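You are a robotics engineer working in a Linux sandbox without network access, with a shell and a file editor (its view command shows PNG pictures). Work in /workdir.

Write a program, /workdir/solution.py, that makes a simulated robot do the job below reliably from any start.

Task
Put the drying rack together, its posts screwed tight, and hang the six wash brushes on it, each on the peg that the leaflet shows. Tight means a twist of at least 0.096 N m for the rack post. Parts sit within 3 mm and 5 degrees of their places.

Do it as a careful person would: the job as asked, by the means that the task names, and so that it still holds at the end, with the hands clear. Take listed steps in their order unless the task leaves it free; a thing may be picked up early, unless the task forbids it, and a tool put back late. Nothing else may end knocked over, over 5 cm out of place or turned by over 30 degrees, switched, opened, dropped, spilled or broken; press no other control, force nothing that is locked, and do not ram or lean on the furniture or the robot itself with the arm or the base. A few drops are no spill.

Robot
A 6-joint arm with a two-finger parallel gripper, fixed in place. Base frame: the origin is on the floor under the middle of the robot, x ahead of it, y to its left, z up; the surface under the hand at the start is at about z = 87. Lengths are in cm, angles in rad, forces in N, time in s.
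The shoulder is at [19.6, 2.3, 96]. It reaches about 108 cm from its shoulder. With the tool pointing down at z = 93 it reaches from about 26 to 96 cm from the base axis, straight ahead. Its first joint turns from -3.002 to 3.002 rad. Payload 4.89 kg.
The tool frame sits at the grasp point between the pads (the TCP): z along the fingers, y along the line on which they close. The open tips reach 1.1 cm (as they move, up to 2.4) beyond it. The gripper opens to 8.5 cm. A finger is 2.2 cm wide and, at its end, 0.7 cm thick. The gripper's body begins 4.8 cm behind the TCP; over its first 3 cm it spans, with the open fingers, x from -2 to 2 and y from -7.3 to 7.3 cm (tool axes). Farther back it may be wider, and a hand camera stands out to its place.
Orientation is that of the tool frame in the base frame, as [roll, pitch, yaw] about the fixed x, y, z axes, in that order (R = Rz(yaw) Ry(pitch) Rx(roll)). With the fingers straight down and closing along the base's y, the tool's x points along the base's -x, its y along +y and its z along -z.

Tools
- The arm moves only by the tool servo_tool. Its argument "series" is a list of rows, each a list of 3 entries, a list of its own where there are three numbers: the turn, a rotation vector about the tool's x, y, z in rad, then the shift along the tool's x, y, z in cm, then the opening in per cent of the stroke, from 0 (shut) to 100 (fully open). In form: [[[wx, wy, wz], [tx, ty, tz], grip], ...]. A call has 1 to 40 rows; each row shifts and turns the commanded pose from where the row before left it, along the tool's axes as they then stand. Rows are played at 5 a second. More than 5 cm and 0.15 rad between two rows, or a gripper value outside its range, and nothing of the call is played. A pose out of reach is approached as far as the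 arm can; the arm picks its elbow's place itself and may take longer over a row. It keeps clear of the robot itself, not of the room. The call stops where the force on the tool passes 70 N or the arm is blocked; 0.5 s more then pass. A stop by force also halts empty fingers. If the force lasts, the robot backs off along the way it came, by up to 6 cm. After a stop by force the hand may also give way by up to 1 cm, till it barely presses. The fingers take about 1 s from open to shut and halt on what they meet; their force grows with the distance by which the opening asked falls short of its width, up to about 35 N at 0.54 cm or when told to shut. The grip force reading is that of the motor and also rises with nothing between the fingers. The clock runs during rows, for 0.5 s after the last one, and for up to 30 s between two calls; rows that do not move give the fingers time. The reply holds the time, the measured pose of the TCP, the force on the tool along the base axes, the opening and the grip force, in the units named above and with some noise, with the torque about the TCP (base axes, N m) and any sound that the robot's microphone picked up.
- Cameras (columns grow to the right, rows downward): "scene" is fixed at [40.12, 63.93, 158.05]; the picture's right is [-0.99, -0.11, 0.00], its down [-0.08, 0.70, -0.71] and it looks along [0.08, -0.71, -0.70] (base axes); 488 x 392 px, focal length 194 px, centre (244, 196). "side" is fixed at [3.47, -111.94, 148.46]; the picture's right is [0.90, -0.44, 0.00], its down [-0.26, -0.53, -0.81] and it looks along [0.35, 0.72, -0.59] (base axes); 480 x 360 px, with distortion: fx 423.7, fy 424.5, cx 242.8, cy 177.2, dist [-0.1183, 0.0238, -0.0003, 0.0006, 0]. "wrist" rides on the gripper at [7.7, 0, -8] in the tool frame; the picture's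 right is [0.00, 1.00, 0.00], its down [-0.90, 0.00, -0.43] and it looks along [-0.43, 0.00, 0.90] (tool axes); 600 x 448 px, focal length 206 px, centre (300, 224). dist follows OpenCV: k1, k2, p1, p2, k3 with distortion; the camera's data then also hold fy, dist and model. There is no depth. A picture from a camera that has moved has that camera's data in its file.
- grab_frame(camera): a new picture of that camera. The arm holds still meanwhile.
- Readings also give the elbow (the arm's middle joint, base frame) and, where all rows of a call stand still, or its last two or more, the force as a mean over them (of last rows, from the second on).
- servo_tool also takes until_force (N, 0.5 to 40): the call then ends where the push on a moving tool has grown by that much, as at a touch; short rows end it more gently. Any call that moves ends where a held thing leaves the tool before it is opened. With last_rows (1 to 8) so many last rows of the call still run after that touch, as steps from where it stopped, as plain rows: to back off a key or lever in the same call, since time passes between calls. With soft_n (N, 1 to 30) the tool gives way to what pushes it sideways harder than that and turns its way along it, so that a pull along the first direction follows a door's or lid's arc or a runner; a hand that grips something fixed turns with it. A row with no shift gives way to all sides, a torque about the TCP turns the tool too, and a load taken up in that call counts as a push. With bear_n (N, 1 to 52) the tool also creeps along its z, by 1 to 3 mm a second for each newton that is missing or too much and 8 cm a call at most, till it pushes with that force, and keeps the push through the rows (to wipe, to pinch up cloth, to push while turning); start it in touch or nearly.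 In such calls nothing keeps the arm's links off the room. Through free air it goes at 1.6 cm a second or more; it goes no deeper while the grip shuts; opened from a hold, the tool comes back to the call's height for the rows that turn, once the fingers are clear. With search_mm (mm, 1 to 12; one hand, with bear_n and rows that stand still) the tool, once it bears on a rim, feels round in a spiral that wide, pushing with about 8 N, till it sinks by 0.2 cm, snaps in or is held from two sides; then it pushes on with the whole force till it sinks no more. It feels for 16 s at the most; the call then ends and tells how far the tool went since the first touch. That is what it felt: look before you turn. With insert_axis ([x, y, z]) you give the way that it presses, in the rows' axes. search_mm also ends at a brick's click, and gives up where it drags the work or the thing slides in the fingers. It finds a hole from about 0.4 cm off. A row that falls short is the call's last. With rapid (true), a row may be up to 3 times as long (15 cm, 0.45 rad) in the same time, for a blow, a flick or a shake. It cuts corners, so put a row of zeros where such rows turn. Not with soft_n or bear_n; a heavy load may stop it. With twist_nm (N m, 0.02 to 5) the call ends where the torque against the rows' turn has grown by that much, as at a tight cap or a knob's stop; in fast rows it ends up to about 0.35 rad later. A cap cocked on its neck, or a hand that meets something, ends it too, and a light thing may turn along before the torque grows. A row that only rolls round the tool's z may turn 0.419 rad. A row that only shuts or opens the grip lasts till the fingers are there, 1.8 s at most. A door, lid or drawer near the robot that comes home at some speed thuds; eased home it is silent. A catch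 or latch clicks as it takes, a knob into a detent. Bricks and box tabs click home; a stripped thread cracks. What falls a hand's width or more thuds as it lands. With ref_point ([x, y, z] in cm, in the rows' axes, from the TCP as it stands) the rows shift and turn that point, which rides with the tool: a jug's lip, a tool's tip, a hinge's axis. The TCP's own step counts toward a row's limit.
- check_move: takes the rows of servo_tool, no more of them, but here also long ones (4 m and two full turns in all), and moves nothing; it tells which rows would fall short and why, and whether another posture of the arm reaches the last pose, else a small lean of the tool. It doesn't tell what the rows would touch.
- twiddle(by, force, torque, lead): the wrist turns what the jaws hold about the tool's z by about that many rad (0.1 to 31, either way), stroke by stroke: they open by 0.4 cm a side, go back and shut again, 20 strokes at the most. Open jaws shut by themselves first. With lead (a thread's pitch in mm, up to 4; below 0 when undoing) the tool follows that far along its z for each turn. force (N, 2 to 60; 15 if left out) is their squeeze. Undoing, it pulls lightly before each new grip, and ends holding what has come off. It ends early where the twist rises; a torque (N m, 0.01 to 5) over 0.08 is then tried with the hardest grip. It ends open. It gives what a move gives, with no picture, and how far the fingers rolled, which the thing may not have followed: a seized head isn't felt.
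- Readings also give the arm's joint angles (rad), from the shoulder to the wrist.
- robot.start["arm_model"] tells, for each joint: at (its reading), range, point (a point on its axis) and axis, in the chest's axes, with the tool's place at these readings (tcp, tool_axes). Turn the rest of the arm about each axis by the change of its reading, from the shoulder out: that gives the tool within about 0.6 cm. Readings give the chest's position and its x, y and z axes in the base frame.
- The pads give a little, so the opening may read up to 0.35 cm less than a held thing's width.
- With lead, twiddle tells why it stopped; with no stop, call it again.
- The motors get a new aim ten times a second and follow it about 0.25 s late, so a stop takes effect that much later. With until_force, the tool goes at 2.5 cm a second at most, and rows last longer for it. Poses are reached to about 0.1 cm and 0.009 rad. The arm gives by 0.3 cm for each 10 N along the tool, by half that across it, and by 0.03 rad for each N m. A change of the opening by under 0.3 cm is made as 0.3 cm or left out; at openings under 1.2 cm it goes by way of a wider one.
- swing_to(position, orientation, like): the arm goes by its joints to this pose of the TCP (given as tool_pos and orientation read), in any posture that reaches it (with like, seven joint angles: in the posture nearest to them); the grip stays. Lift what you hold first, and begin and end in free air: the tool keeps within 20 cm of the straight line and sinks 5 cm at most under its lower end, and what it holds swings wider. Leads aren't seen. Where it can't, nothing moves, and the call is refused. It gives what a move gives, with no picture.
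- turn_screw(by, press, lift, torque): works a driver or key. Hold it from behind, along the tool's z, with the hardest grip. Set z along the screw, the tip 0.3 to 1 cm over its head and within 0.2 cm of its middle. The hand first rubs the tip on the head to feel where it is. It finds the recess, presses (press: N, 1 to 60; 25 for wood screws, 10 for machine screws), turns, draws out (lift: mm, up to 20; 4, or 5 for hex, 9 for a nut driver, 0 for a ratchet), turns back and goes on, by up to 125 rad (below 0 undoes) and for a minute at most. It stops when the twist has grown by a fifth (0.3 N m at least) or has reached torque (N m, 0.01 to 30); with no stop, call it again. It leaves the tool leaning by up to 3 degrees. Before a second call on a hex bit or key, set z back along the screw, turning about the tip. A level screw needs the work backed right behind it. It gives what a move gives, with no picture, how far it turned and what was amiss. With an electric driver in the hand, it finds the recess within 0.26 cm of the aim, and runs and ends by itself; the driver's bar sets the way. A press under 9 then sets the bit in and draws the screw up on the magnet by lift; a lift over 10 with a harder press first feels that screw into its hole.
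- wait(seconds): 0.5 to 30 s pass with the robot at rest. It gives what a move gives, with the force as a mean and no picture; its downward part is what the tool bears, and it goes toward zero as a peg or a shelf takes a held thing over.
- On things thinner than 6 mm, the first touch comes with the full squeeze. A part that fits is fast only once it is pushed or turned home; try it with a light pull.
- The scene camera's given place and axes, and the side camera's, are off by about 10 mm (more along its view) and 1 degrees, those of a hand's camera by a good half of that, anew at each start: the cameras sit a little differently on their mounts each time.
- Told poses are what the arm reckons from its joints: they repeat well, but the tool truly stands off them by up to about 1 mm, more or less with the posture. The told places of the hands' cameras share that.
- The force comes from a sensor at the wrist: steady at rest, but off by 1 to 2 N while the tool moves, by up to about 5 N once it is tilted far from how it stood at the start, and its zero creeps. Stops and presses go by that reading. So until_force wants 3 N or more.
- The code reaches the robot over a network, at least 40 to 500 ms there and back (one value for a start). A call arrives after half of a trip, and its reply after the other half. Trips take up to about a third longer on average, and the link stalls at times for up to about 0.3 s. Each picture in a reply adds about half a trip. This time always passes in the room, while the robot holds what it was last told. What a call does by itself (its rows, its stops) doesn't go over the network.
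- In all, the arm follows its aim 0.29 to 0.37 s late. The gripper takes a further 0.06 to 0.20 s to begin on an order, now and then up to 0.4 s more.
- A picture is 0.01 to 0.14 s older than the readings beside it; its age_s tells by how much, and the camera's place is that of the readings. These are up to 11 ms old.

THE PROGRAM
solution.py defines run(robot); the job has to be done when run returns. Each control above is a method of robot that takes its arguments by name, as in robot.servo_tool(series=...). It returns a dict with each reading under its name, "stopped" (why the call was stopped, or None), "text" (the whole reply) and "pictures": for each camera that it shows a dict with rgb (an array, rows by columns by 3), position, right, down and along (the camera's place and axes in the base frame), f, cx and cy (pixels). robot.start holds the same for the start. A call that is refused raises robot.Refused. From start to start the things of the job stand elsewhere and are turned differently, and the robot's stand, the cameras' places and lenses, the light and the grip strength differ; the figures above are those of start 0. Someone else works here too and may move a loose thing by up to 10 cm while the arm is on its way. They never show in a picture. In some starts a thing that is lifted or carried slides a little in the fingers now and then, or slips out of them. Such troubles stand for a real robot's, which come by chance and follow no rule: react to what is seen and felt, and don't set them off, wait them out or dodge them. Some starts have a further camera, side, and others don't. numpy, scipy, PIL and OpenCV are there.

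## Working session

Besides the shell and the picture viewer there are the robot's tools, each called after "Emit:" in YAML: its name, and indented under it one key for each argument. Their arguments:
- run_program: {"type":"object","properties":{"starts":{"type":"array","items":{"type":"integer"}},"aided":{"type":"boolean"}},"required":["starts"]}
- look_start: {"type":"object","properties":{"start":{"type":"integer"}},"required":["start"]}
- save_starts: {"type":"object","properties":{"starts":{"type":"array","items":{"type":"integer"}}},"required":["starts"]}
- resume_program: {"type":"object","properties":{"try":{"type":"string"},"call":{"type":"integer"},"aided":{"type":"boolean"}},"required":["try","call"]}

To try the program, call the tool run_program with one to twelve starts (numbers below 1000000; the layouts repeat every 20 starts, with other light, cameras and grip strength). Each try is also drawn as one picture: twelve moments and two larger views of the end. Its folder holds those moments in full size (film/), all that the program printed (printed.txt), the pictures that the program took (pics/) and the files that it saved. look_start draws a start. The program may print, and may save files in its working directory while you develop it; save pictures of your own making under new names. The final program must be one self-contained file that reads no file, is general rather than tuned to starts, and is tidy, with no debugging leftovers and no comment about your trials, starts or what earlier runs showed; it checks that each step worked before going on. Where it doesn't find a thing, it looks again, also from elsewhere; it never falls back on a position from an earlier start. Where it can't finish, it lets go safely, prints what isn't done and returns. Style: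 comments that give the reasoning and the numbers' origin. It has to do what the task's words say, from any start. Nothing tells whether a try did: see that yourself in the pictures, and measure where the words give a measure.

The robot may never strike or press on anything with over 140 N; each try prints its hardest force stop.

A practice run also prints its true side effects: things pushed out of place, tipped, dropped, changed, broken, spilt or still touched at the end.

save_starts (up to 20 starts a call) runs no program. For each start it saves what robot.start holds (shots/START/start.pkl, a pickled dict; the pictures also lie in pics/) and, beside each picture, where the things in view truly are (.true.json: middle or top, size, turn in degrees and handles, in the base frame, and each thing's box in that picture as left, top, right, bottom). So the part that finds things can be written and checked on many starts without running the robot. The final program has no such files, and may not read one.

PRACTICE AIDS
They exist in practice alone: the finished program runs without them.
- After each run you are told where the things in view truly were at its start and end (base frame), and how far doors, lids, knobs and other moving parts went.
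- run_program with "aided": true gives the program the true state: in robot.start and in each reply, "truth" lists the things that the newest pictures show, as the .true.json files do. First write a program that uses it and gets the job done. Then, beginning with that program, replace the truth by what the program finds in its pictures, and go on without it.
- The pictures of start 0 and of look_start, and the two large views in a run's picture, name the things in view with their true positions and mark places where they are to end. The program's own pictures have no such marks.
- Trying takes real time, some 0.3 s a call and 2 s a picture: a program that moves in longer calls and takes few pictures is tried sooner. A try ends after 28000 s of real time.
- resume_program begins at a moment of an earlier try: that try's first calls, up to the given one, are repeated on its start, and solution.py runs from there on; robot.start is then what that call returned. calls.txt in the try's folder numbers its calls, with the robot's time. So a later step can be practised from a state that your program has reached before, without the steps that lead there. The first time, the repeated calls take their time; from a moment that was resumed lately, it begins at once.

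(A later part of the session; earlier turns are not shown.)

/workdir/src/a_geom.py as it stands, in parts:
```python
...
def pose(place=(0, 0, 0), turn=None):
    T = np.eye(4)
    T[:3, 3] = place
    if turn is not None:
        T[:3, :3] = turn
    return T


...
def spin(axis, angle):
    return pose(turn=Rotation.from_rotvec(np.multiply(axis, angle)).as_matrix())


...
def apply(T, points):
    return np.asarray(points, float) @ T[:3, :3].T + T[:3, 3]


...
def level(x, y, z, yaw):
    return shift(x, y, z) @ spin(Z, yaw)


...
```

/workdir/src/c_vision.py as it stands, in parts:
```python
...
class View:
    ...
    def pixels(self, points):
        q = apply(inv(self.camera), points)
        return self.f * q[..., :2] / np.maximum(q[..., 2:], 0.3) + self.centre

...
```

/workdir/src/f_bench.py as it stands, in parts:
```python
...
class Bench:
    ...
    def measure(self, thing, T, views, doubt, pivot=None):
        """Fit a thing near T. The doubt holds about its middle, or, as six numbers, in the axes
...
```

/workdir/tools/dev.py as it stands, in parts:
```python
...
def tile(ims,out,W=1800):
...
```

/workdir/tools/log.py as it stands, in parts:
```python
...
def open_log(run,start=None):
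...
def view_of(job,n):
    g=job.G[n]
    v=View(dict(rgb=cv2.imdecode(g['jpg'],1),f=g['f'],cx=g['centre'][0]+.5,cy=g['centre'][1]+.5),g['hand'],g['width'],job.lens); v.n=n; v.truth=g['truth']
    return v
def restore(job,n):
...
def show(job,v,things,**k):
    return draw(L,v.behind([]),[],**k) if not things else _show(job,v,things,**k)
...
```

Emit:
run_program:
  starts: [300,301,302,303,304,305,306,307]

```text
start 300: the program ran to its end; ended at 630 s after 224 calls; force stops 0; side effects: none; picture: runs/024_start300/film.png
truly, at the start (base frame, cm): drying rack base middle [46.4, -61.9, 88.6], turned -89.0 degrees; drip dish middle [36.7, -56.6, 87.8], turned -89.0 degrees; drip dish middle [36.4, -69.5, 87.8], turned -88.0 degrees; peg rail middle [27.7, -60.9, 87.8], turned -86.0 degrees; red wash brush middle [30.3, -35.8, 88.5], turned -87.0 degrees; yellow wash brush middle [29.9, -23.5, 88.5], turned -87.0 degrees; green wash brush middle [31.1, -44.0, 88.5], turned -87.0 degrees; blue wash brush middle [30.5, -27.6, 88.5], turned -87.0 degrees; white wash brush middle [31.3, -39.8, 88.5], turned -87.0 degrees; black wash brush middle [31.1, -31.6, 88.5], turned -87.0 degrees; rack post middle [47.8, -29.8, 97.6], turned -86.0 degrees; rack post middle [48.2, -36.2, 97.6], turned -86.0 degrees; brush rest middle [31.4, -33.7, 87.6], turned -87.0 degrees; post holder middle [48.0, -33.0, 88.1], turned -86.0 degrees; lid middle [62.0, -29.0, 103.7], turned -180.0 degrees; drying rack leaflet middle [64.0, -57.5, 100.3], turned -90.0 degrees
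truly, at the end (base frame, cm): drying rack base middle [46.4, -61.9, 88.6], turned -89.0 degrees; drip dish middle [44.7, -56.1, 89.1], turned -89.0 degrees; drip dish middle [44.9, -67.7, 89.1], turned -89.0 degrees; peg rail middle [47.4, -61.9, 106.6], turned -89.0 degrees; red wash brush middle [45.9, -52.4, 99.6], turned -90.0 degrees; yellow wash brush middle [46.1, -56.2, 99.8], turned -89.0 degrees; green wash brush middle [46.2, -60.0, 100.0], turned -89.0 degrees; blue wash brush middle [46.4, -63.8, 100.2], turned -90.0 degrees; white wash brush middle [46.3, -67.5, 100.4], turned -89.0 degrees; black wash brush middle [46.2, -71.5, 100.6], turned -89.0 degrees; rack post middle [48.8, -54.3, 98.4], turned 95.0 degrees; rack post middle [49.1, -69.4, 98.4], turned 101.0 degrees; drying rack leaflet middle [64.0, -57.5, 100.3], turned -90.0 degrees; dropper middle [40.0, -83.0, 87.7], turned -160.0 degrees; brush rest middle [31.4, -33.7, 87.6], turned -87.0 degrees; post holder middle [48.0, -33.0, 88.1], turned -86.0 degrees
truly, parts that move: art cupboard drawer slides from 0 (shut) to 445 (open) mm: 0 at the start, 0 to 0 on the way, 0 at the end
2] mid [ 46.142 -56.113  99.936]
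      fit green brush v[56, 57] s0.55 l0.71 n441 step [-0.062 -0.007 -0.239 -0.033  0.008 -0.004] mid [ 46.191 -59.877 100.016]
      fit blue brush v[56, 57] s0.55 l0.73 n402 step [-0.045 -0.057 -0.405  0.006  0.012 -0.004] mid [ 46.443 -63.721 100.229]
      fit white brush v[56, 57] s0.62 l0.87 n421 step [ 0.055 -0.066 -0.18   0.03   0.01  -0.019] mid [ 46.27  -67.434 100.517]
      fit black brush v[56, 57] s0.52 l0.56 n410 step [ 0.105 -0.046 -0.082  0.03   0.018  0.014] mid [ 46.212 -71.402 100.73 ]
The rack is built, and the brushes hang on it.
                                                                                                                                                                                                                                                                                                                                                                                                                                                                                                                                                                                                                                                                                                                                                                                                                                                                                                                                                                                                                                                                                                                                                                                                                                                                                                                                                                                                                                                                                                                                                                                                                                                                                                                                                                                                                                                                                                                  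                                                          

cpu 50

start 301: the program ran to its end; ended at 1707 s after 679 calls; force stops 0; side effects: none; picture: runs/024_start301/film.png
truly, at the start (base frame, cm): drying rack base middle [43.5, -54.7, 88.6], turned -89.0 degrees; drip dish middle [32.7, -51.1, 87.8], turned -77.0 degrees; drip dish middle [30.1, -66.1, 87.8], turned -98.0 degrees; peg rail middle [20.7, -55.8, 87.8], turned -94.0 degrees; red wash brush middle [26.5, -31.8, 88.5], turned -94.0 degrees; yellow wash brush middle [27.6, -19.6, 88.5], turned -94.0 degrees; green wash brush middle [26.3, -40.0, 88.5], turned -94.0 degrees; blue wash brush middle [27.7, -23.7, 88.5], turned -94.0 degrees; white wash brush middle [27.0, -36.0, 88.5], turned -94.0 degrees; black wash brush middle [27.8, -27.8, 88.5], turned -94.0 degrees; rack post middle [40.7, -25.4, 97.6], turned -73.0 degrees; rack post middle [42.6, -31.5, 97.6], turned -73.0 degrees; brush rest middle [27.8, -29.9, 87.6], turned -94.0 degrees
truly, at the end (base frame, cm): drying rack base middle [43.5, -54.7, 88.6], turned -89.0 degrees; drip dish middle [41.7, -48.9, 89.1], turned -89.0 degrees; drip dish middle [41.9, -60.6, 89.1], turned -89.0 degrees; peg rail middle [44.4, -54.7, 106.6], turned -89.0 degrees; red wash brush middle [43.0, -45.3, 99.6], turned -89.0 degrees; yellow wash brush middle [43.1, -49.1, 99.8], turned -90.0 degrees; green wash brush middle [43.3, -52.9, 100.0], turned -90.0 degrees; blue wash brush middle [30.8, -30.2, 88.9], turned -4.0 degrees; white wash brush middle [43.4, -60.5, 100.4], turned -89.0 degrees; black wash brush middle [27.4, -28.0, 88.5], turned -94.0 degrees; rack post middle [45.8, -47.1, 98.4], turned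 115.0 degrees; rack post middle [46.1, -62.3, 98.4], turned 108.0 degrees; drying rack leaflet middle [60.9, -59.1, 100.3], turned -87.0 degrees; brush rest middle [27.4, -30.1, 87.6], turned -94.0 degrees; post holder middle [41.7, -28.4, 88.1], turned -73.0 degrees; lid middle [57.0, -24.0, 103.7], turned 180.0 degrees
                                                                                                                                                                       
#41 left dish: it slipped out of the fingers
#179 blue brush: it slipped out of the fingers
#233 blue brush: the blue brush is nowhere to be seen
#255 black brush: the fingers met something 1.3 cm before the black brush
#267 black brush: the fingers met something 1.3 cm before the black brush
#279 black brush: the fingers met something 1.2 cm before the black brush
#291 black brush: the fingers met something 1.2 cm before the black brush
#303 black brush: the fingers met something 1.3 cm before the black brush
#315 black brush: the fingers met something 1.2 cm before the black brush
#327 black brush: the fingers met something 2.0 cm before the black brush
#339 black brush: the fingers met something 1.9 cm before the black brush
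#351 black brush: the fingers met something 1.9 cm before the black brush
#363 black brush: the fingers met something 1.2 cm before the black brush
#419 blue brush: the blue brush is nowhere to be seen
#427 black brush: the fingers can't get at the black brush
#435 black brush: the fingers can't get at the black brush
#443 black brush: the fingers can't get at the black brush
#451 black brush: the fingers can't get at the black brush
#459 black brush: the fingers can't get at the black brush
#467 black brush: the fingers can't get at the black brush
#475 black brush: the fingers can't get at the black brush
#483 black brush: the fingers can't get at the black brush
#491 black brush: the fingers can't get at the black brush
#499 black brush: the fingers can't get at the black brush
#555 blue brush: the blue brush is nowhere to be seen
#567 black brush: the fingers met something 1.2 cm before the black brush
#579 black brush: the fingers met something 1.3 cm before the black brush
#591 black brush: the fingers met something 1.2 cm before the black brush
#603 black brush: the fingers met something 1.2 cm before the black brush
#615 black brush: the fingers met something 1.3 cm before the black brush
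#627 black brush: the fingers met something 1.2 cm before the black brush
#639 black brush: the fingers met something 1.1 cm before the black brush
#651 black brush: the fingers met something 1.2 cm before the black brush
#663 black brush: the fingers met something 1.2 cm before the black brush
#675 black brush: the fingers met something 1.2 cm before the black brush
cpu 163

start 302: the program ran to its end; ended at 697 s after 236 calls; force stops 0; side effects: none; picture: runs/024_start302/film.png
truly, at the start (base frame, cm): drying rack base middle [54.7, -66.8, 88.6], turned -96.0 degrees; drip dish middle [43.3, -60.8, 87.8], turned -103.0 degrees; drip dish middle [44.8, -73.7, 87.8], turned -92.0 degrees; peg rail middle [32.8, -66.8, 87.8], turned -89.0 degrees; red wash brush middle [36.2, -38.0, 88.5], turned -102.0 degrees; yellow wash brush middle [39.0, -26.0, 88.5], turned -102.0 degrees; green wash brush middle [35.0, -46.2, 88.5], turned -102.0 degrees; blue wash brush middle [38.5, -30.1, 88.5], turned -102.0 degrees; white wash brush middle [36.2, -42.2, 88.5], turned -102.0 degrees; black wash brush middle [38.1, -34.2, 88.5], turned -102.0 degrees; rack post middle [55.0, -39.7, 97.6], turned -117.0 degrees; rack post middle [52.2, -45.4, 97.6], turned -117.0 degrees; brush rest middle [37.8, -36.3, 87.6], turned -102.0 degrees
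truly, at the end (base frame, cm): drying rack base middle [47.5, -63.0, 88.6], turned -96.0 degrees; drip dish middle [46.3, -57.1, 89.1], turned -96.0 degrees; drip dish middle [45.2, -68.5, 89.1], turned -96.0 degrees; peg rail middle [48.4, -63.0, 106.6], turned -96.0 degrees; red wash brush middle [48.1, -53.5, 99.6], turned -96.0 degrees; yellow wash brush middle [47.8, -57.2, 99.8], turned -96.0 degrees; green wash brush middle [47.5, -61.1, 100.0], turned -96.0 degrees; blue wash brush middle [46.9, -64.7, 100.2], turned -96.0 degrees; white wash brush middle [46.6, -68.6, 100.4], turned -95.0 degrees; black wash brush middle [46.1, -72.3, 100.6], turned -96.0 degrees; rack post middle [50.7, -55.7, 98.4], turned 61.0 degrees; rack post middle [49.2, -70.8, 98.4], turned 63.0 degrees; post holder middle [53.6, -42.5, 88.1], turned -117.0 degrees; brush rest middle [37.8, -36.3, 87.6], turned -102.0 degrees; drying rack leaflet middle [72.3, -66.5, 100.3], turned -90.0 degrees; lid middle [67.0, -34.0, 103.7], turned -180.0 degrees
truly, parts that move: art cupboard drawer slides from 0 (shut) to 445 (open) mm: 0 at the start, 0 to 0 on the way, 0 at the end
2] mid [ 47.774 -57.207  99.892]
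      fit green brush v[57, 58] s0.77 l0.64 n446 step [-0.011  0.06  -0.275 -0.028  0.004  0.006] mid [ 47.561 -61.041 100.086]
      fit blue brush v[57, 58] s0.70 l0.73 n416 step [-0.     0.061 -0.088  0.019  0.001 -0.008] mid [ 46.949 -64.729 100.276]
      fit white brush v[57, 58] s0.76 l0.77 n418 step [-0.016  0.032 -0.22   0.039  0.006 -0.002] mid [ 46.653 -68.569 100.474]
      fit black brush v[57, 58] s0.77 l0.41 n411 step [-0.025  0.087 -0.04   0.041  0.003 -0.012] mid [ 46.079 -72.252 100.662]
The rack is built, and the brushes hang on it.
                                                                                                                                                                                                                                                                                                                                                                                                                                                                                                                                                                                                                                                                                                                                                                                                                                                                                                                                                                                                                                                                                                                                                                                                                                                                                                                                                                                                                                                                                                                                                                                                                                                                                                                                                                                                                                                                                                                  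                                                          

cpu 53

start 303: the program ran to its end; ended at 716 s after 250 calls; force stops 0; side effects: none; picture: runs/024_start303/film.png
truly, at the start (base frame, cm): drying rack base middle [47.2, -70.2, 88.6], turned -99.0 degrees; drip dish middle [35.9, -57.8, 87.8], turned -96.0 degrees; drip dish middle [35.7, -74.0, 87.8], turned -83.0 degrees; peg rail middle [27.8, -73.6, 87.8], turned -89.0 degrees; red wash brush middle [32.6, -40.4, 88.5], turned -89.0 degrees; yellow wash brush middle [32.7, -28.1, 88.5], turned -89.0 degrees; green wash brush middle [33.1, -48.6, 88.5], turned -89.0 degrees; blue wash brush middle [33.1, -32.2, 88.5], turned -89.0 degrees; white wash brush middle [33.5, -44.5, 88.5], turned -89.0 degrees; black wash brush middle [33.6, -36.3, 88.5], turned -89.0 degrees; rack post middle [45.3, -34.3, 97.6], turned -86.0 degrees; rack post middle [45.7, -40.7, 97.6], turned -86.0 degrees; brush rest middle [33.8, -38.3, 87.6], turned -89.0 degrees
truly, at the end (base frame, cm): drying rack base middle [44.7, -65.1, 88.6], turned -100.0 degrees; drip dish middle [44.0, -59.1, 89.1], turned -100.0 degrees; drip dish middle [42.1, -70.5, 89.1], turned -100.0 degrees; peg rail middle [45.6, -65.3, 106.6], turned -100.0 degrees; red wash brush middle [46.2, -55.8, 99.6], turned -98.0 degrees; yellow wash brush middle [45.5, -59.5, 99.8], turned -98.0 degrees; green wash brush middle [44.9, -63.3, 100.0], turned -101.0 degrees; blue wash brush middle [44.4, -67.0, 100.2], turned -100.0 degrees; white wash brush middle [43.7, -70.8, 100.4], turned -100.0 degrees; black wash brush middle [43.0, -74.4, 100.6], turned -99.0 degrees; rack post middle [48.4, -58.0, 98.4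], turned 91.0 degrees; rack post middle [45.9, -73.0, 98.4], turned 85.0 degrees; drying rack leaflet middle [66.0, -66.9, 100.3], turned -91.0 degrees; brush rest middle [33.8, -38.3, 87.6], turned -89.0 degrees; post holder middle [45.5, -37.5, 88.1], turned -86.0 degrees; lid middle [62.0, -34.0, 103.7], turned -180.0 degrees
truly, parts that move: art cupboard drawer slides from 0 (shut) to 445 (open) mm: 0 at the start, 0 to 0 on the way, 0 at the end
1] mid [ 45.506 -59.462  99.828]
      fit green brush v[59, 60] s0.64 l0.80 n449 step [-0.016  0.073 -0.317 -0.048  0.01   0.025] mid [ 44.951 -63.333 100.031]
      fit blue brush v[59, 60] s0.64 l0.80 n401 step [ 0.012 -0.008 -0.334  0.003  0.01   0.011] mid [ 44.411 -67.106 100.237]
      fit white brush v[59, 60] s0.70 l0.93 n402 step [-0.009 -0.007 -0.33  -0.022  0.017  0.024] mid [ 43.747 -70.913 100.42 ]
      fit black brush v[59, 60] s0.63 l0.45 n398 step [ 0.012 -0.089 -0.169  0.044  0.003 -0.007] mid [ 43.068 -74.507 100.619]
The rack is built, and the brushes hang on it.
                                                                                                                                                                                                                                                                                                                                                                                                                                                                                                                                                                                                                                                                                                                                                                                                                                                                                                                                                                                                                                                                                                                                                                                                                                                                                                                                                                                                  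                                                                                                                                                                                                                                                                                                                                                                                                                                                                                                                                                                          

cpu 53

start 304: the program ran to its end; ended at 644 s after 225 calls; force stops 0; side effects: none; picture: runs/024_start304/film.png
truly, at the start (base frame, cm): drying rack base middle [47.4, -58.2, 88.6], turned -85.0 degrees; drip dish middle [37.1, -51.6, 87.8], turned -91.0 degrees; drip dish middle [36.5, -64.7, 87.8], turned -98.0 degrees; peg rail middle [26.8, -62.0, 87.8], turned -97.0 degrees; red wash brush middle [33.2, -29.7, 88.5], turned -80.0 degrees; yellow wash brush middle [31.3, -17.6, 88.5], turned -80.0 degrees; green wash brush middle [34.9, -37.7, 88.5], turned -80.0 degrees; blue wash brush middle [32.4, -21.5, 88.5], turned -80.0 degrees; white wash brush middle [34.6, -33.6, 88.5], turned -80.0 degrees; black wash brush middle [33.5, -25.5, 88.5], turned -80.0 degrees; rack post middle [50.1, -23.7, 97.6], turned -106.0 degrees; rack post middle [48.4, -29.9, 97.6], turned -106.0 degrees; brush rest middle [34.0, -27.5, 87.6], turned -80.0 degrees; lid middle [62.0, -24.0, 103.7], turned -180.0 degrees; post holder middle [49.3, -26.8, 88.1], turned -106.0 degrees
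truly, at the end (base frame, cm): drying rack base middle [47.3, -58.2, 88.6], turned -85.0 degrees; drip dish middle [45.2, -52.5, 89.1], turned -86.0 degrees; drip dish middle [46.1, -64.2, 89.1], turned -86.0 degrees; peg rail middle [48.2, -58.1, 106.6], turned -86.0 degrees; red wash brush middle [46.3, -48.7, 99.6], turned -85.0 degrees; yellow wash brush middle [46.8, -52.5, 99.8], turned -86.0 degrees; green wash brush middle [46.9, -56.3, 100.0], turned -86.0 degrees; blue wash brush middle [47.1, -60.0, 100.2], turned -86.0 degrees; white wash brush middle [47.6, -63.9, 100.4], turned -86.0 degrees; black wash brush middle [47.7, -67.6, 100.6], turned -86.0 degrees; rack post middle [49.2, -50.4, 98.4], turned 81.0 degrees; rack post middle [50.4, -65.6, 98.4], turned 85.0 degrees; drying rack leaflet middle [66.4, -57.1, 100.3], turned -92.0 degrees; dropper middle [40.0, -78.0, 87.7], turned -160.0 degrees; brush rest middle [34.0, -27.5, 87.6], turned -80.0 degrees; lid middle [62.0, -24.0, 103.7], turned -180.0 degrees
truly, parts that move: art cupboard drawer slides from 0 (shut) to 445 (open) mm: 0 at the start, 0 to 0 on the way, 0 at the end
2] mid [ 46.725 -52.535  99.829]
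      fit green brush v[55, 56] s0.63 l0.75 n429 step [-0.055  0.023 -0.105 -0.013 -0.004 -0.004] mid [ 46.874 -56.253  99.976]
      fit blue brush v[55, 56] s0.69 l0.81 n405 step [ 0.035 -0.079  0.005 -0.012 -0.004 -0.014] mid [ 47.067 -60.1   100.258]
      fit white brush v[55, 56] s0.73 l0.94 n427 step [-0.038 -0.021 -0.183  0.02   0.002 -0.002] mid [ 47.525 -63.896 100.389]
      fit black brush v[55, 56] s0.70 l0.53 n398 step [-0.025 -0.032  0.019  0.048  0.002 -0.007] mid [ 47.655 -67.656 100.583]
The rack is built, and the brushes hang on it.
                                                                                                                                                                                                                                                                                                                                                                                                                                                                                                                                                                                                                                                                                                                                                                                                                                                                                                                                                                                                                                                                                                                                                                                                                                                                                                                                                                                                                                                                                                                                                                                                                                                                                                                                                                                                                                                                                                                  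                                                          

cpu 49

start 305: the program ran to its end; ended at 823 s after 328 calls; force stops 0; side effects: none; picture: runs/024_start305/film.png
truly, at the start (base frame, cm): drying rack base middle [43.4, -64.3, 88.6], turned 80.0 degrees; drip dish middle [31.3, -56.3, 87.8], turned -100.0 degrees; drip dish middle [31.0, -71.4, 87.8], turned -89.0 degrees; peg rail middle [22.2, -60.9, 87.8], turned 100.0 degrees; red wash brush middle [27.7, -36.9, 88.5], turned -81.0 degrees; yellow wash brush middle [26.1, -24.7, 88.5], turned -81.0 degrees; green wash brush middle [29.4, -45.0, 88.5], turned -81.0 degrees; blue wash brush middle [27.1, -28.7, 88.5], turned -81.0 degrees; white wash brush middle [29.1, -40.9, 88.5], turned -81.0 degrees; black wash brush middle [28.1, -32.7, 88.5], turned -81.0 degrees; rack post middle [42.8, -28.8, 97.6], turned -96.0 degrees; rack post middle [42.2, -35.2, 97.6], turned -96.0 degrees
truly, at the end (base frame, cm): drying rack base middle [39.7, -62.7, 88.6], turned -100.0 degrees; drip dish middle [39.0, -56.7, 89.1], turned -100.0 degrees; drip dish middle [37.0, -68.2, 89.1], turned -100.0 degrees; peg rail middle [40.6, -62.9, 106.6], turned -100.0 degrees; red wash brush middle [41.0, -53.3, 99.6], turned -94.0 degrees; yellow wash brush middle [40.4, -57.0, 99.7], turned -102.0 degrees; green wash brush middle [40.0, -60.8, 100.0], turned -101.0 degrees; blue wash brush middle [39.2, -64.6, 100.1], turned -100.0 degrees; white wash brush middle [38.8, -68.3, 100.4], turned -100.0 degrees; black wash brush middle [37.5, -72.0, 100.5], turned -100.0 degrees; rack post middle [43.4, -55.7, 98.4], turned 79.0 degrees; rack post middle [40.8, -70.6, 98.4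], turned 79.0 degrees; drying rack leaflet middle [62.2, -61.5, 100.3], turned -90.0 degrees; brush rest middle [28.6, -34.7, 87.6], turned -81.0 degrees; dropper middle [35.0, -83.0, 87.7], turned -160.0 degrees; post holder middle [42.5, -32.0, 88.1], turned -96.0 degrees
62 -60.773  99.87 ]
      fit blue brush v[87, 88] s0.56 l0.67 n414 step [-0.149 -0.092 -0.323  0.02   0.021 -0.008] mid [ 39.337 -64.573 100.097]
      fit white brush v[87, 88] s0.60 l0.65 n393 step [ 0.006  0.011 -0.332 -0.017 -0.011  0.003] mid [ 38.748 -68.364 100.352]
      fit black brush v[87, 88] s0.55 l0.15 n427 step [-0.056 -0.126 -0.366  0.009  0.008 -0.004] mid [ 38.081 -72.123 100.596]
The rack is built, and the brushes hang on it.
                                                                                                                                                                                                                                                                                                                                                                                                                                                                                                                                                                                                                                                                                                                                                                                                                                                                                                                                                                                                                                                                                                                                                                                                                                                                                                                                                                                                                                                                                                                                                                                                                                                                                                                                          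                                                                                                                                                                                                                                  
#38 turn the base: it slipped out of the fingers
#60 turn the base: it slipped out of the fingers
#95 left dish: the dish is not where it was
cpu 77

start 306: the program ran to its end; ended at 670 s after 235 calls; force stops 0; side effects: none; picture: runs/024_start306/film.png
truly, at the start (base frame, cm): drying rack base middle [55.6, -58.3, 88.6], turned -92.0 degrees; drip dish middle [39.8, -49.3, 87.8], turned -77.0 degrees; drip dish middle [44.9, -63.1, 87.8], turned -78.0 degrees; peg rail middle [30.7, -56.9, 87.8], turned 95.0 degrees; red wash brush middle [35.2, -30.2, 88.5], turned -95.0 degrees; yellow wash brush middle [36.6, -18.0, 88.5], turned -95.0 degrees; green wash brush middle [34.9, -38.4, 88.5], turned -95.0 degrees; blue wash brush middle [36.6, -22.1, 88.5], turned -95.0 degrees; white wash brush middle [35.7, -34.4, 88.5], turned -95.0 degrees; black wash brush middle [36.6, -26.3, 88.5], turned -95.0 degrees; rack post middle [56.5, -31.6, 97.6], turned -113.0 degrees; rack post middle [54.0, -37.4, 97.6], turned -113.0 degrees; lid middle [67.0, -24.0, 103.7], turned 180.0 degrees; glass storage jar middle [67.0, -24.0, 95.2], turned 180.0 degrees; post holder middle [55.2, -34.5, 88.1], turned -113.0 degrees; brush rest middle [36.6, -28.3, 87.6], turned -95.0 degrees
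truly, at the end (base frame, cm): drying rack base middle [55.5, -58.3, 88.6], turned -92.0 degrees; drip dish middle [54.0, -52.5, 89.1], turned -92.0 degrees; drip dish middle [53.6, -64.1, 89.1], turned -92.0 degrees; peg rail middle [56.4, -58.4, 106.6], turned -92.0 degrees; red wash brush middle [55.6, -48.8, 99.6], turned -92.0 degrees; yellow wash brush middle [55.4, -52.6, 99.8], turned -92.0 degrees; green wash brush middle [55.3, -56.4, 100.0], turned -92.0 degrees; blue wash brush middle [55.1, -60.2, 100.2], turned -92.0 degrees; white wash brush middle [55.1, -64.0, 100.4], turned -92.0 degrees; black wash brush middle [54.8, -67.9, 100.6], turned -92.0 degrees; rack post middle [58.3, -50.8, 98.4], turned 69.0 degrees; rack post middle [57.7, -66.0, 98.4], turned 65.0 degrees; drying rack leaflet middle [72.2, -56.5, 100.3], turned -90.0 degrees; post holder middle [55.2, -34.5, 88.1], turned -113.0 degrees; dropper middle [45.0, -78.0, 87.7], turned -160.0 degrees; lid middle [67.0, -24.0, 103.7], turned 180.0 degrees
truly, parts that move: art cupboard drawer slides from 0 (shut) to 445 (open) mm: 0 at the start, 0 to 0 on the way, 0 at the end
2] mid [ 55.274 -52.659  99.893]
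      fit green brush v[57, 58] s0.63 l0.70 n425 step [ 0.016  0.01  -0.022 -0.006  0.    -0.007] mid [ 55.221 -56.411 100.069]
      fit blue brush v[57, 58] s0.68 l0.75 n412 step [ 0.052 -0.066  0.046 -0.001  0.003 -0.015] mid [ 55.001 -60.237 100.292]
      fit white brush v[57, 58] s0.71 l0.86 n423 step [ 0.008 -0.015 -0.136  0.023  0.002 -0.007] mid [ 54.978 -64.031 100.472]
      fit black brush v[57, 58] s0.74 l0.39 n395 step [ 0.02  -0.037  0.097  0.068 -0.001  0.011] mid [ 54.681 -67.93  100.662]
The rack is built, and the brushes hang on it.
                                                                                                                                                                                                                                                                                                                                                                                                                                                                                                                                                                                                                                                                                                                                                                                                                                                                                                                                                                                                                                                                                                                                                                                                                                                                                                                                                                                                                                                                                                                                                                                                                                                                                                                                                                                                                                                                                                                  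                                                          

cpu 50

start 307: the program ran to its end; ended at 747 s after 245 calls; force stops 0; side effects: none; picture: runs/024_start307/film.png
truly, at the start (base frame, cm): drying rack base middle [49.3, -67.3, 88.6], turned -91.0 degrees; drip dish middle [36.4, -58.5, 87.8], turned -92.0 degrees; drip dish middle [38.9, -76.2, 87.8], turned -79.0 degrees; peg rail middle [28.9, -64.6, 87.8], turned -88.0 degrees; red wash brush middle [36.7, -39.0, 88.5], turned -87.0 degrees; yellow wash brush middle [36.3, -26.7, 88.5], turned -87.0 degrees; green wash brush middle [37.5, -47.2, 88.5], turned -87.0 degrees; blue wash brush middle [36.9, -30.8, 88.5], turned -87.0 degrees; white wash brush middle [37.7, -43.1, 88.5], turned -87.0 degrees; black wash brush middle [37.5, -34.9, 88.5], turned -87.0 degrees; rack post middle [50.9, -34.5, 97.6], turned -82.0 degrees; rack post middle [51.7, -40.9, 97.6], turned -82.0 degrees; brush rest middle [37.8, -36.9, 87.6], turned -87.0 degrees; lid middle [62.0, -34.0, 103.7], turned -180.0 degrees; post holder middle [51.3, -37.7, 88.1], turned -82.0 degrees; glass storage jar middle [62.0, -34.0, 95.2], turned -180.0 degrees
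truly, at the end (base frame, cm): drying rack base middle [45.3, -64.4, 88.6], turned -92.0 degrees; drip dish middle [43.7, -58.5, 89.1], turned -92.0 degrees; drip dish middle [43.4, -70.1, 89.1], turned -92.0 degrees; peg rail middle [46.2, -64.4, 106.6], turned -92.0 degrees; red wash brush middle [45.3, -54.9, 99.6], turned -92.0 degrees; yellow wash brush middle [45.1, -58.7, 99.8], turned -91.0 degrees; green wash brush middle [45.1, -62.4, 100.0], turned -91.0 degrees; blue wash brush middle [45.0, -66.3, 100.2], turned -91.0 degrees; white wash brush middle [44.9, -70.1, 100.4], turned -92.0 degrees; black wash brush middle [44.7, -73.9, 100.6], turned -91.0 degrees; rack post middle [48.0, -56.8, 98.4], turned 100.0 degrees; rack post middle [47.5, -72.0, 98.4], turned 102.0 degrees; drying rack leaflet middle [66.8, -63.2, 100.3], turned -91.0 degrees; brush rest middle [37.8, -36.9, 87.6], turned -87.0 degrees; lid middle [62.0, -34.0, 103.7], turned -180.0 degrees; post holder middle [51.3, -37.7, 88.1], turned -82.0 degrees
truly, parts that move: art cupboard drawer slides from 0 (shut) to 445 (open) mm: 0 at the start, 0 to 0 on the way, 0 at the end
 ] mid [ 45.128 -58.529  99.838]
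      fit green brush v[57, 58] s0.60 l0.82 n435 step [-0.079  0.024 -0.314 -0.025 -0.001 -0.006] mid [ 45.226 -62.336  99.994]
      fit blue brush v[57, 58] s0.61 l0.81 n404 step [-0.079  0.007 -0.301  0.022  0.002  0.007] mid [ 45.141 -66.237 100.201]
      fit white brush v[57, 58] s0.64 l0.92 n417 step [ 0.026 -0.017 -0.305 -0.001  0.009  0.009] mid [ 44.987 -70.057 100.5  ]
      fit black brush v[57, 58] s0.59 l0.47 n430 step [-0.017 -0.017 -0.155  0.019  0.012  0.017] mid [ 44.799 -73.884 100.621]
The rack is built, and the brushes hang on it.
                                                                                                                                                                                                                                                                                                                                                                                                                                                                                                                                                                                                                                                                                                                                                                                                                                                                                                                                                                                                                                                                                                                                                                                                                                                                                                                                                                                                                                                                                                                                                                                                                                                                                                                                                                                                                                                                                                                  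                                                          

cpu 52
```

```bash
cd /workdir/runs; awk '/^== blue/{c++} c==1{print} /^== white/{exit}' 024_start301/printed.txt | cut -c1-200 | head -50; echo; grep -E "fit red brush|^== (red|yellow)" 024_start305/printed.txt | cut -c1-170 | tail -16
```

```text
== blue brush #172 cpu 47
    #173 servo t582 37  [31.69, -23.97, 95.16] F [-0.5, 0.9, -0.1] w 2.72  
    #174 view 46
      fit blue brush v[46] s0.77 l0.61 n234 step [ 0.012 -0.072  0.     0.    -0.     0.002] mid [ 27.636 -23.779  88.639]
    #175 servo t584 3  [31.36, -24.0, 94.18] F [-0.3, 1.6, -0.4] w 2.72  
    #176 servo t586 9 {'until_force': 6.0} [29.99, -23.96, 90.47] F [-0.4, 1.4, 0.1] w 2.72  
    #177 servo t588 2  [29.99, -23.96, 90.48] F [-0.3, 1.1, -0.1] w 1.34  
    #178 servo t590 4  [29.98, -23.93, 92.47] F [-0.6, 1.4, -0.7] w 1.34  
    #179 servo t592 18  [32.62, -35.06, 97.75] F [0.1, -1.0, -0.8] w 0.0 stopped in row 7: the held thing left the tool; the commanded pose is  
blue brush: it slipped out of the fingers
    #180 servo t593 2  [32.6, -35.05, 97.73] F [-0.1, -0.5, -0.7] w 2.69  
    #181 servo t595 6  [31.97, -36.56, 102.45] F [0.1, -1.0, -1.2] w 2.69  
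    #182 servo t601 27  [30.18, -34.31, 111.95] F [0.3, -0.3, -0.4] w 2.69  
    #183 view 47
    #184 servo t606 15  [31.27, -32.98, 111.98] F [-0.4, 0.9, 0.1] w 2.69  
    #185 view 48
      fit blue brush v[47, 48] s0.24 l0.05 n454 step [ 0.106 -0.018 -0.698  0.032  0.039  0.034] mid [ 31.704 -34.327  94.743]
      fit blue brush v[47, 48] s0.25 l0.06 n449 step [-0.55   0.541  2.238 -0.097 -0.111  0.034] mid [ 30.2   -34.286  96.353]
      spot blue brush cpu 1.4 [[ 37.4 -30.1  89.6] s0.52 l0.50 n364] [[ 29.6 -29.9  89.4] s0.34 l0.51 n324] [[ 31.1 -29.4  87.1] s0.45 l0.36 n159]
    #186 servo t612 16  [31.62, -29.81, 102.93] F [0.5, -0.8, 0.3] w 2.69  
    #187 view 49
    #188 servo t616 15  [31.19, -29.77, 102.94] F [0.1, 0.7, 0.3] w 2.69  
    #189 view 50
      fit blue brush v[47, 48, 49, 50] s0.46 l0.46 n846 step [-0.02   0.104  0.163  0.09  -0.017  0.026] mid [ 31.42  -29.643  89.381]
      fit blue brush v[49, 50] s0.42 l0.42 n470 step [-0.     0.022  0.07  -0.006 -0.013  0.001] mid [ 31.422 -29.624  89.376]
    #190 servo t620 16  [35.89, -29.96, 102.93] F [0.5, -0.5, -0.1] w 2.69  
    #191 view 51
    #192 servo t624 15  [35.43, -30.01, 102.9] F [0.4, 0.9, 0.3] w 2.69  
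    #193 view 52
      fit blue brush v[47, 48, 51, 52] s0.34 l0.49 n796 step [-0.305 -0.242 -0.087 -0.106  0.101 -0.043] mid [ 35.939 -29.826  89.851]
      fit blue brush v[51, 52] s0.35 l0.47 n451 step [ 0.015 -0.049  0.063  0.005 -0.003 -0.003] mid [ 35.92  -29.803  89.896]
    #194 servo t628 15  [33.6, -53.31, 117.86] F [0.1, 0.0, -0.4] w 2.69  
    #195 view 53
    #196 servo t632 10  [35.22, -29.2, 117.83] F [0.5, -0.1, -0.1] w 2.69  
    #197 view 54
    #198 servo t635 10  [36.95, -37.22, 117.87] F [0.1, 0.5, -0.4] w 2.69  
    #199 view 55
      fit blue brush v[53, 54, 55] s0.37 l0.57 n546 step [-0.443 -0.223 -0.981  0.031  0.071 -0.058] mid [ 36.087 -29.847  88.797]
      fit blue brush v[53, 54, 55] s0.39 l0.59 n519 step [-0.466 -0.356 -1.053  0.128  0.099 -0.097] mid [ 36.08  -29.918  88.92 ]
      spot blue brush cpu 4.3 [[ 37.4 -30.   89.3] s0.44 l0.62 n513] [[ 30.1 -29.5  88.6] s0.39 l0.59 n523] [[ 30.  -29.7  87.1] s0.37 l0.44 n460]
    #200 servo t642 10  [31.68, -29.98, 102.03] F [0.6, -1.1, 0.5] w 2.69  
    #201 view 56
    #202 servo t646 15  [31.26, -29.95, 102.06] F [0.3, 0.5, 0.1] w 2.69  
    #203 view 57
      fit blue brush v[53, 54, 55, 56, 57] s0.40 l0.47 n764 step [ 0.04  -0.089  0.109 -0.002 -0.055 -0.042] mid [ 31.571 -29.606  88.243]
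      fit blue brush v[56, 57] s0.34 l0.33 n368 step [-0.073 -0.09   0.236  0.033 -0.039 -0.007] mid [ 31.499 -29.642  88.237]
    #204 servo t651 16  [36.33, -30.12, 102.5] F [0.4, -0.9, -0.3] w 2.69  
    #205 view 58
    #206 servo t655 15  [35.9, -30.14, 102.47] F [0.2, 0.8, 0.5] w 2.69  
    #207 view 59

      fit red brush v[22, 23] s0.65 l0.82 n194 step [-0.016  0.005 -0.     0.     0.    -0.002] mid [ 27.743 -36.846  88.56 ]
      fit red brush v[35, 36] s0.69 l0.93 n300 step [ 0.021  0.009  0.    -0.    -0.    -0.003] mid [ 27.778 -36.829  88.56 ]
== red brush #195 cpu 64
      fit red brush v[58] s0.63 l0.92 n294 step [-0.02  -0.006 -0.    -0.     0.    -0.004] mid [ 27.739 -36.844  88.56 ]
      fit red brush v[59] s0.59 l0.42 n129 step [-0.034 -0.001 -0.075  0.001  0.009  0.   ] mid [ 37.49  -52.611 100.002]
      fit red brush v[59] s0.69 l0.42 n130 step [-0.211  0.02  -0.257 -0.001  0.018  0.001] mid [ 37.611 -52.616  99.826]
      fit red brush v[59] s0.70 l0.42 n130 step [-0.215  0.02  -0.263 -0.002  0.019  0.   ] mid [ 37.616 -52.613  99.822]
      fit red brush v[59] s0.69 l0.42 n132 step [-0.21   0.022 -0.253 -0.     0.018  0.002] mid [ 37.608 -52.622  99.827]
      fit red brush v[60] s0.68 l0.40 n129 step [-0.004 -0.003  0.008 -0.001 -0.001 -0.001] mid [ 38.384 -52.8   100.064]
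      fit red brush v[60] s0.68 l0.39 n128 step [ 0.002 -0.005  0.021 -0.002 -0.002 -0.001] mid [ 38.376 -52.801 100.07 ]
      fit red brush v[60] s0.70 l0.39 n130 step [-0.074 -0.001 -0.069 -0.002  0.091  0.   ] mid [ 37.859 -52.714 100.021]
      fit red brush v[60] s0.70 l0.40 n130 step [-0.085 -0.002 -0.082 -0.001  0.092 -0.002] mid [ 37.868 -52.702 100.011]
      fit red brush v[61] s0.65 l0.71 n254 step [-0.024 -0.007  0.385 -0.018  0.    -0.005] mid [ 40.495 -53.181  99.696]
      fit red brush v[62] s0.64 l0.76 n270 step [-0.042  0.031  0.02   0.017  0.004 -0.007] mid [ 40.779 -53.182  99.674]
== yellow brush #220 cpu 66
      fit red brush v[87, 88] s0.53 l0.73 n548 step [-0.17   0.005 -0.289  0.008 -0.009 -0.004] mid [ 41.092 -53.259  99.545]
```

```bash
cd /workdir/tools; cat t40.py; python3 - <<'EOF'
from log import *
job=open_log('024_start301'); ims=[]
for n in (47,49,50,53):
    v=restore(job,n); p=v.pixels(np.array([30.8,-30.2,88.9])).astype(int)
    a=np.maximum(p-(150,110),0); ims.append(cv2.resize(np.clip(v.rgb[a[1]:a[1]+220,a[0]:a[0]+300,::-1],0,255).astype(np.uint8),None,fx=2.4,fy=2.4,interpolation=cv2.INTER_CUBIC))
tile(ims,'/workdir/my/s.png',1500)
EOF
cat ../src/c_search.py
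```

```text
from log import *
import sys
job=open_log(sys.argv[1]); ims=[]
for n in map(int,sys.argv[2].split(',')):
    v=restore(job,min(n+1,len(job.G)-1)) if False else restore(job,n)
    ims.append(cv2.resize(v.rgb[:,:,::-1].astype(np.uint8),None,fx=1.3,fy=1.3,interpolation=cv2.INTER_CUBIC)); cv2.putText(ims[-1],'v%d'%n,(5,18),0,.55,(0,255,255),2)
tile(ims,'/workdir/my/s.png')


def edge_field(rgb):
    """For each pixel how sure an edge is (0 to 1) and, as an angle doubled, which way it faces."""
    smooth = cv2.GaussianBlur(rgb, (0, 0), 0.7)
    light = cv2.GaussianBlur(rgb.mean(2), (0, 0), 2.5) + 25.0
    change = (cv2.Sobel(smooth, -1, 1, 0) + 1j * cv2.Sobel(smooth, -1, 0, 1)) / 8
    grey = change.mean(2, keepdims=True)
    doubled = ((grey + 2.0 * (change - grey)) ** 2).mean(2) / light ** 2
    return doubled / (np.abs(doubled) + 0.035 ** 2)


def peaks(score, size):
    """The indices of the highest local maxima, best first."""
    found = np.argwhere((score == maximum_filter(score, size, mode="wrap")) & (score > -0.15))
    return found[np.argsort(-score[tuple(found.T)])[:40]]


def grid(centre, half, pitch, z):
    ticks = np.arange(-half, half, pitch)
    x, y = np.meshgrid(centre[0] + ticks, centre[1] + ticks)
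    return np.dstack([x, y, np.full_like(x, z)])


def search_lying(part, lying, views, centre, half):
    """Likely poses of a part that rests as `lying` has it, but anywhere and turned any way.

    The views are redrawn as a plan at the height of the part's upper edges, and the part's
    drawing, edges and paint, is slid and turned over that plan.
    """
    pitch = part.grain
    table = moved(lying, part.edges.table)
    place, way, radius = table[:, :3], table[:, 3:6], table[:, 12]
    place = place + radius[:, None] * unit(np.cross(way, Z))
    upper = (np.abs(way[:, 2]) < 0.5) & ((radius != 0) | (table[:, 8] > 0.5))
    place, way = place[upper], way[upper]
    middle = np.r_[(place.min(0) + place.max(0))[:2] / 2, 0]
    paint = apply(lying, part.paint) - middle
    place = place - middle

    places = grid(centre, half, pitch, place[:, 2].mean())
    plan, cover = np.zeros(places.shape, np.float32), np.zeros(places.shape[:2], np.float32)
    for view in views:
        rgb = view.colours(places)
        shown = cv2.erode(view.shows(places).astype(np.uint8), np.ones((5, 5), np.uint8))
        field = edge_field(rgb)
        plan += shown[..., None] * np.dstack([field.real, field.imag, part.likeness(tone(rgb) - view.wood) - 1])
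        cover += shown
    plan /= np.maximum(cover, 1)[..., None]

    reach = int(norm(place[:, :2], axis=1).max() / pitch) + 2
    plan = cv2.copyMakeBorder(plan, reach, reach, reach, reach, cv2.BORDER_CONSTANT)
    span = np.pi if part.even else 2 * np.pi
    yaws = np.linspace(0, span, int(span * reach / 2.5), endpoint=False)
    scores = np.zeros((len(yaws), *cover.shape), np.float32)
    for k, yaw in enumerate(yaws):
        drawing = np.zeros((2 * reach + 1, 2 * reach + 1, 3), np.float32)
        facing = -np.exp(2j * (np.arctan2(way[:, 1], way[:, 0]) + yaw)) / len(place)
        for points, layer, value in ((place, 0, facing.real), (place, 1, facing.imag), (paint, 2, 0.5 / len(paint))):
            cell = np.rint(apply(spin(Z, yaw), points) / pitch).astype(int) + reach
            np.add.at(drawing, (cell[:, 1], cell[:, 0], layer), value)
        scores[k] = cv2.matchTemplate(plan, drawing, cv2.TM_CCORR)
    return [level(*places[row, column, :2], 0, yaws[k]) @ pose(-middle) @ lying
            for k, row, column in peaks(scores, (9, 15, 15))]


def search_standing(radius, low, high, views, centre, half):
    """Likely places of an upright rod: where both its flanks lie on edges in all the views."""
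    places = grid(centre, half, 0.25, 0.0)
    total, cover = np.zeros(places.shape[:2]), np.zeros(places.shape[:2])
    for view in views:
        field = edge_field(view.rgb)
        field = np.dstack([field.real, field.imag, view.free()]).astype(np.float32)
        flank = radius * unit(np.cross(places - view.camera[:3, 3], Z))
        for side in (-1, 1):
            ends = [view.pixels(places + side * flank + z * Z) for z in (low, high)]
            run = (ends[1] - ends[0]) @ (1, 1j)
            facing = -np.conj(run / np.maximum(np.abs(run), 20)) ** 2
            for z in np.linspace(low, high, 8):
                seen = view.colours(places + side * flank + z * Z, field)
                total += seen[..., 2] * ((seen[..., 0] + 1j * seen[..., 1]) * facing).real
                cover += seen[..., 2]
    score = total / np.maximum(cover, 0.7 * 16 * len(views))
    return [places[row, column, :2] for row, column in peaks(score, 9)]
```

View /workdir/my/s.png

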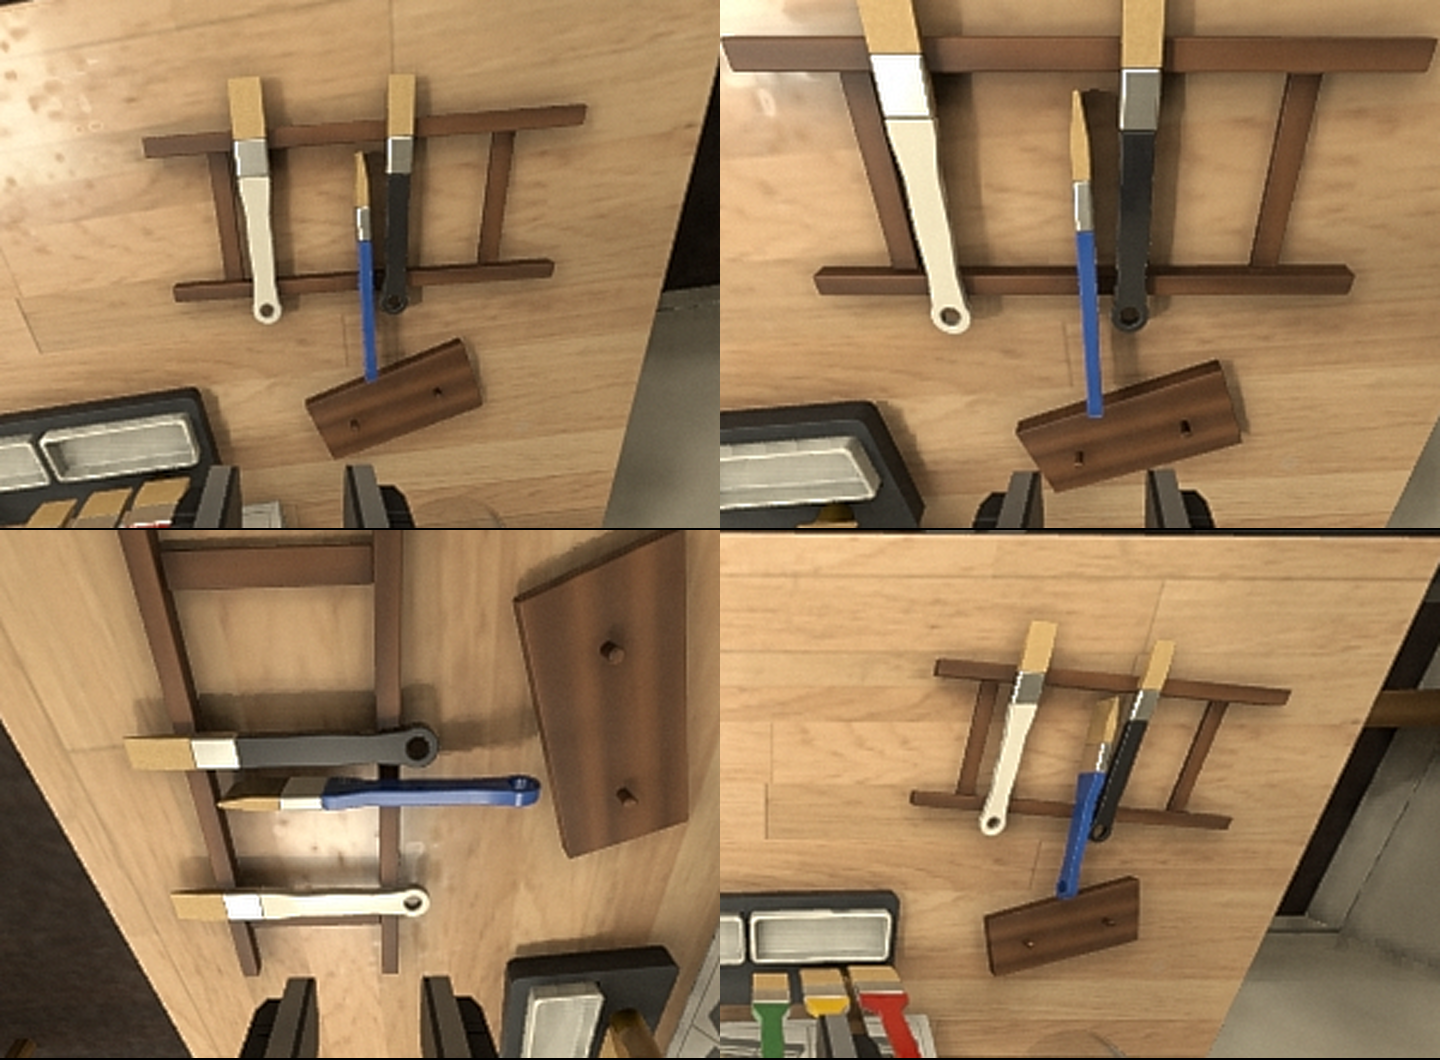

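```bash
cd /workdir/tools; cat ../src/y7.py; cat > t61.py <<'EOF'
from log import *
import time
job=open_log('024_start301'); restore(job,50); V=[view_of(job,n) for n in (47,48,49,50)]; b=job.brushes[3]
T0=level(30.8,-30.2,88.9,np.radians(-4))
best=None
for roll in (0,.8,1.57,2.36):
  for pitch in (0,-.2):
    T=T0@spin(Y,pitch)@spin(X,roll)@pose(-b.part.middle); t=time.time()
    f=job.measure(b,T,V,(.6,.8,.2,.05)); f=job.measure(b,f.T,V[2:],(.2,.2,.1,.02))
    print(roll,pitch,'s%.2f l%.2f n%d'%(f.score,f.likeness,f.count),apply(f.T,b.part.middle).round(2),Rotation.from_matrix(f.T[:3,:3]).as_euler('xyz').round(2),'%.1fs'%(time.time()-t))
    if best is None or f.merit>best.merit: best=f
tile([show(job,v,[(b,best.T)],k=5) for v in V[2:]+[view_of(job,n) for n in (51,52)]],'/workdir/my/s.png',1500)
EOF
python3 t61.py
```

```text
def run(robot):
    a=Arm(robot); st=robot.start
    def row(A,B):
        s=step_between(A,B); return [s[3:].tolist(),s[:3].tolist(),100]
    R=a.T[:3,:3]
    r=robot.check_move(series=[row(a.T,pose((0,-52,128),R))]); print(r)
    r=robot.check_move(series=[row(a.T,pose((30,-52,118),R))]); print(r)
    out=[]
    for x in range(-30,41,10):
        line=''
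        for y in range(-20,-81,-10):
            P=[a.T,pose((30,-45,100),R)]+[pose((x,y,z),R) for z in range(92,140,2)]
            ok=[a.chain.spare(a.chain.joints(p))>0.02 for p in P]
            n=ok.index(False) if False in ok else len(P); P=P[:n]
            if n<3: line+='   --   '; continue
            r=robot.check_move(series=[row(A,B) for A,B in zip(P,P[1:])])
            out.append((x,y,[p[2,3] for p in P[1:]],r['text']))
    pickle.dump(out,open('probe.pkl','wb'))
    for i in range(3): a.go(pose((30,-45,112),R@spin(X,0.4*i)[:3,:3])); 
0 0 s0.42 l0.42 n474 [ 31.41 -29.62  89.38] [ 0.16 -0.08 -0.06] 0.2s
0 -0.2 s0.34 l0.41 n445 [ 30.79 -29.62  89.24] [ 0.18 -0.09 -0.05] 0.2s
0.8 0 s0.42 l0.45 n601 [ 31.35 -29.6   89.87] [ 0.69 -0.03 -0.07] 0.3s
0.8 -0.2 s0.36 l0.27 n525 [ 30.92 -29.59  88.55] [ 0.69 -0.01 -0.08] 0.3s
1.57 0 s0.69 l0.69 n394 [ 31.47 -30.08  88.95] [ 1.54 -0.13 -0.02] 0.2s
1.57 -0.2 s0.68 l0.66 n394 [ 30.93 -30.05  88.93] [ 1.55 -0.1  -0.03] 0.2s
2.36 0 s0.38 l0.40 n467 [ 30.71 -29.62  89.39] [ 2.05  0.01 -0.05] 0.2s
2.36 -0.2 s0.40 l0.36 n443 [ 31.09 -29.66  88.85] [ 2.06 -0.17 -0.04] 0.2s
```

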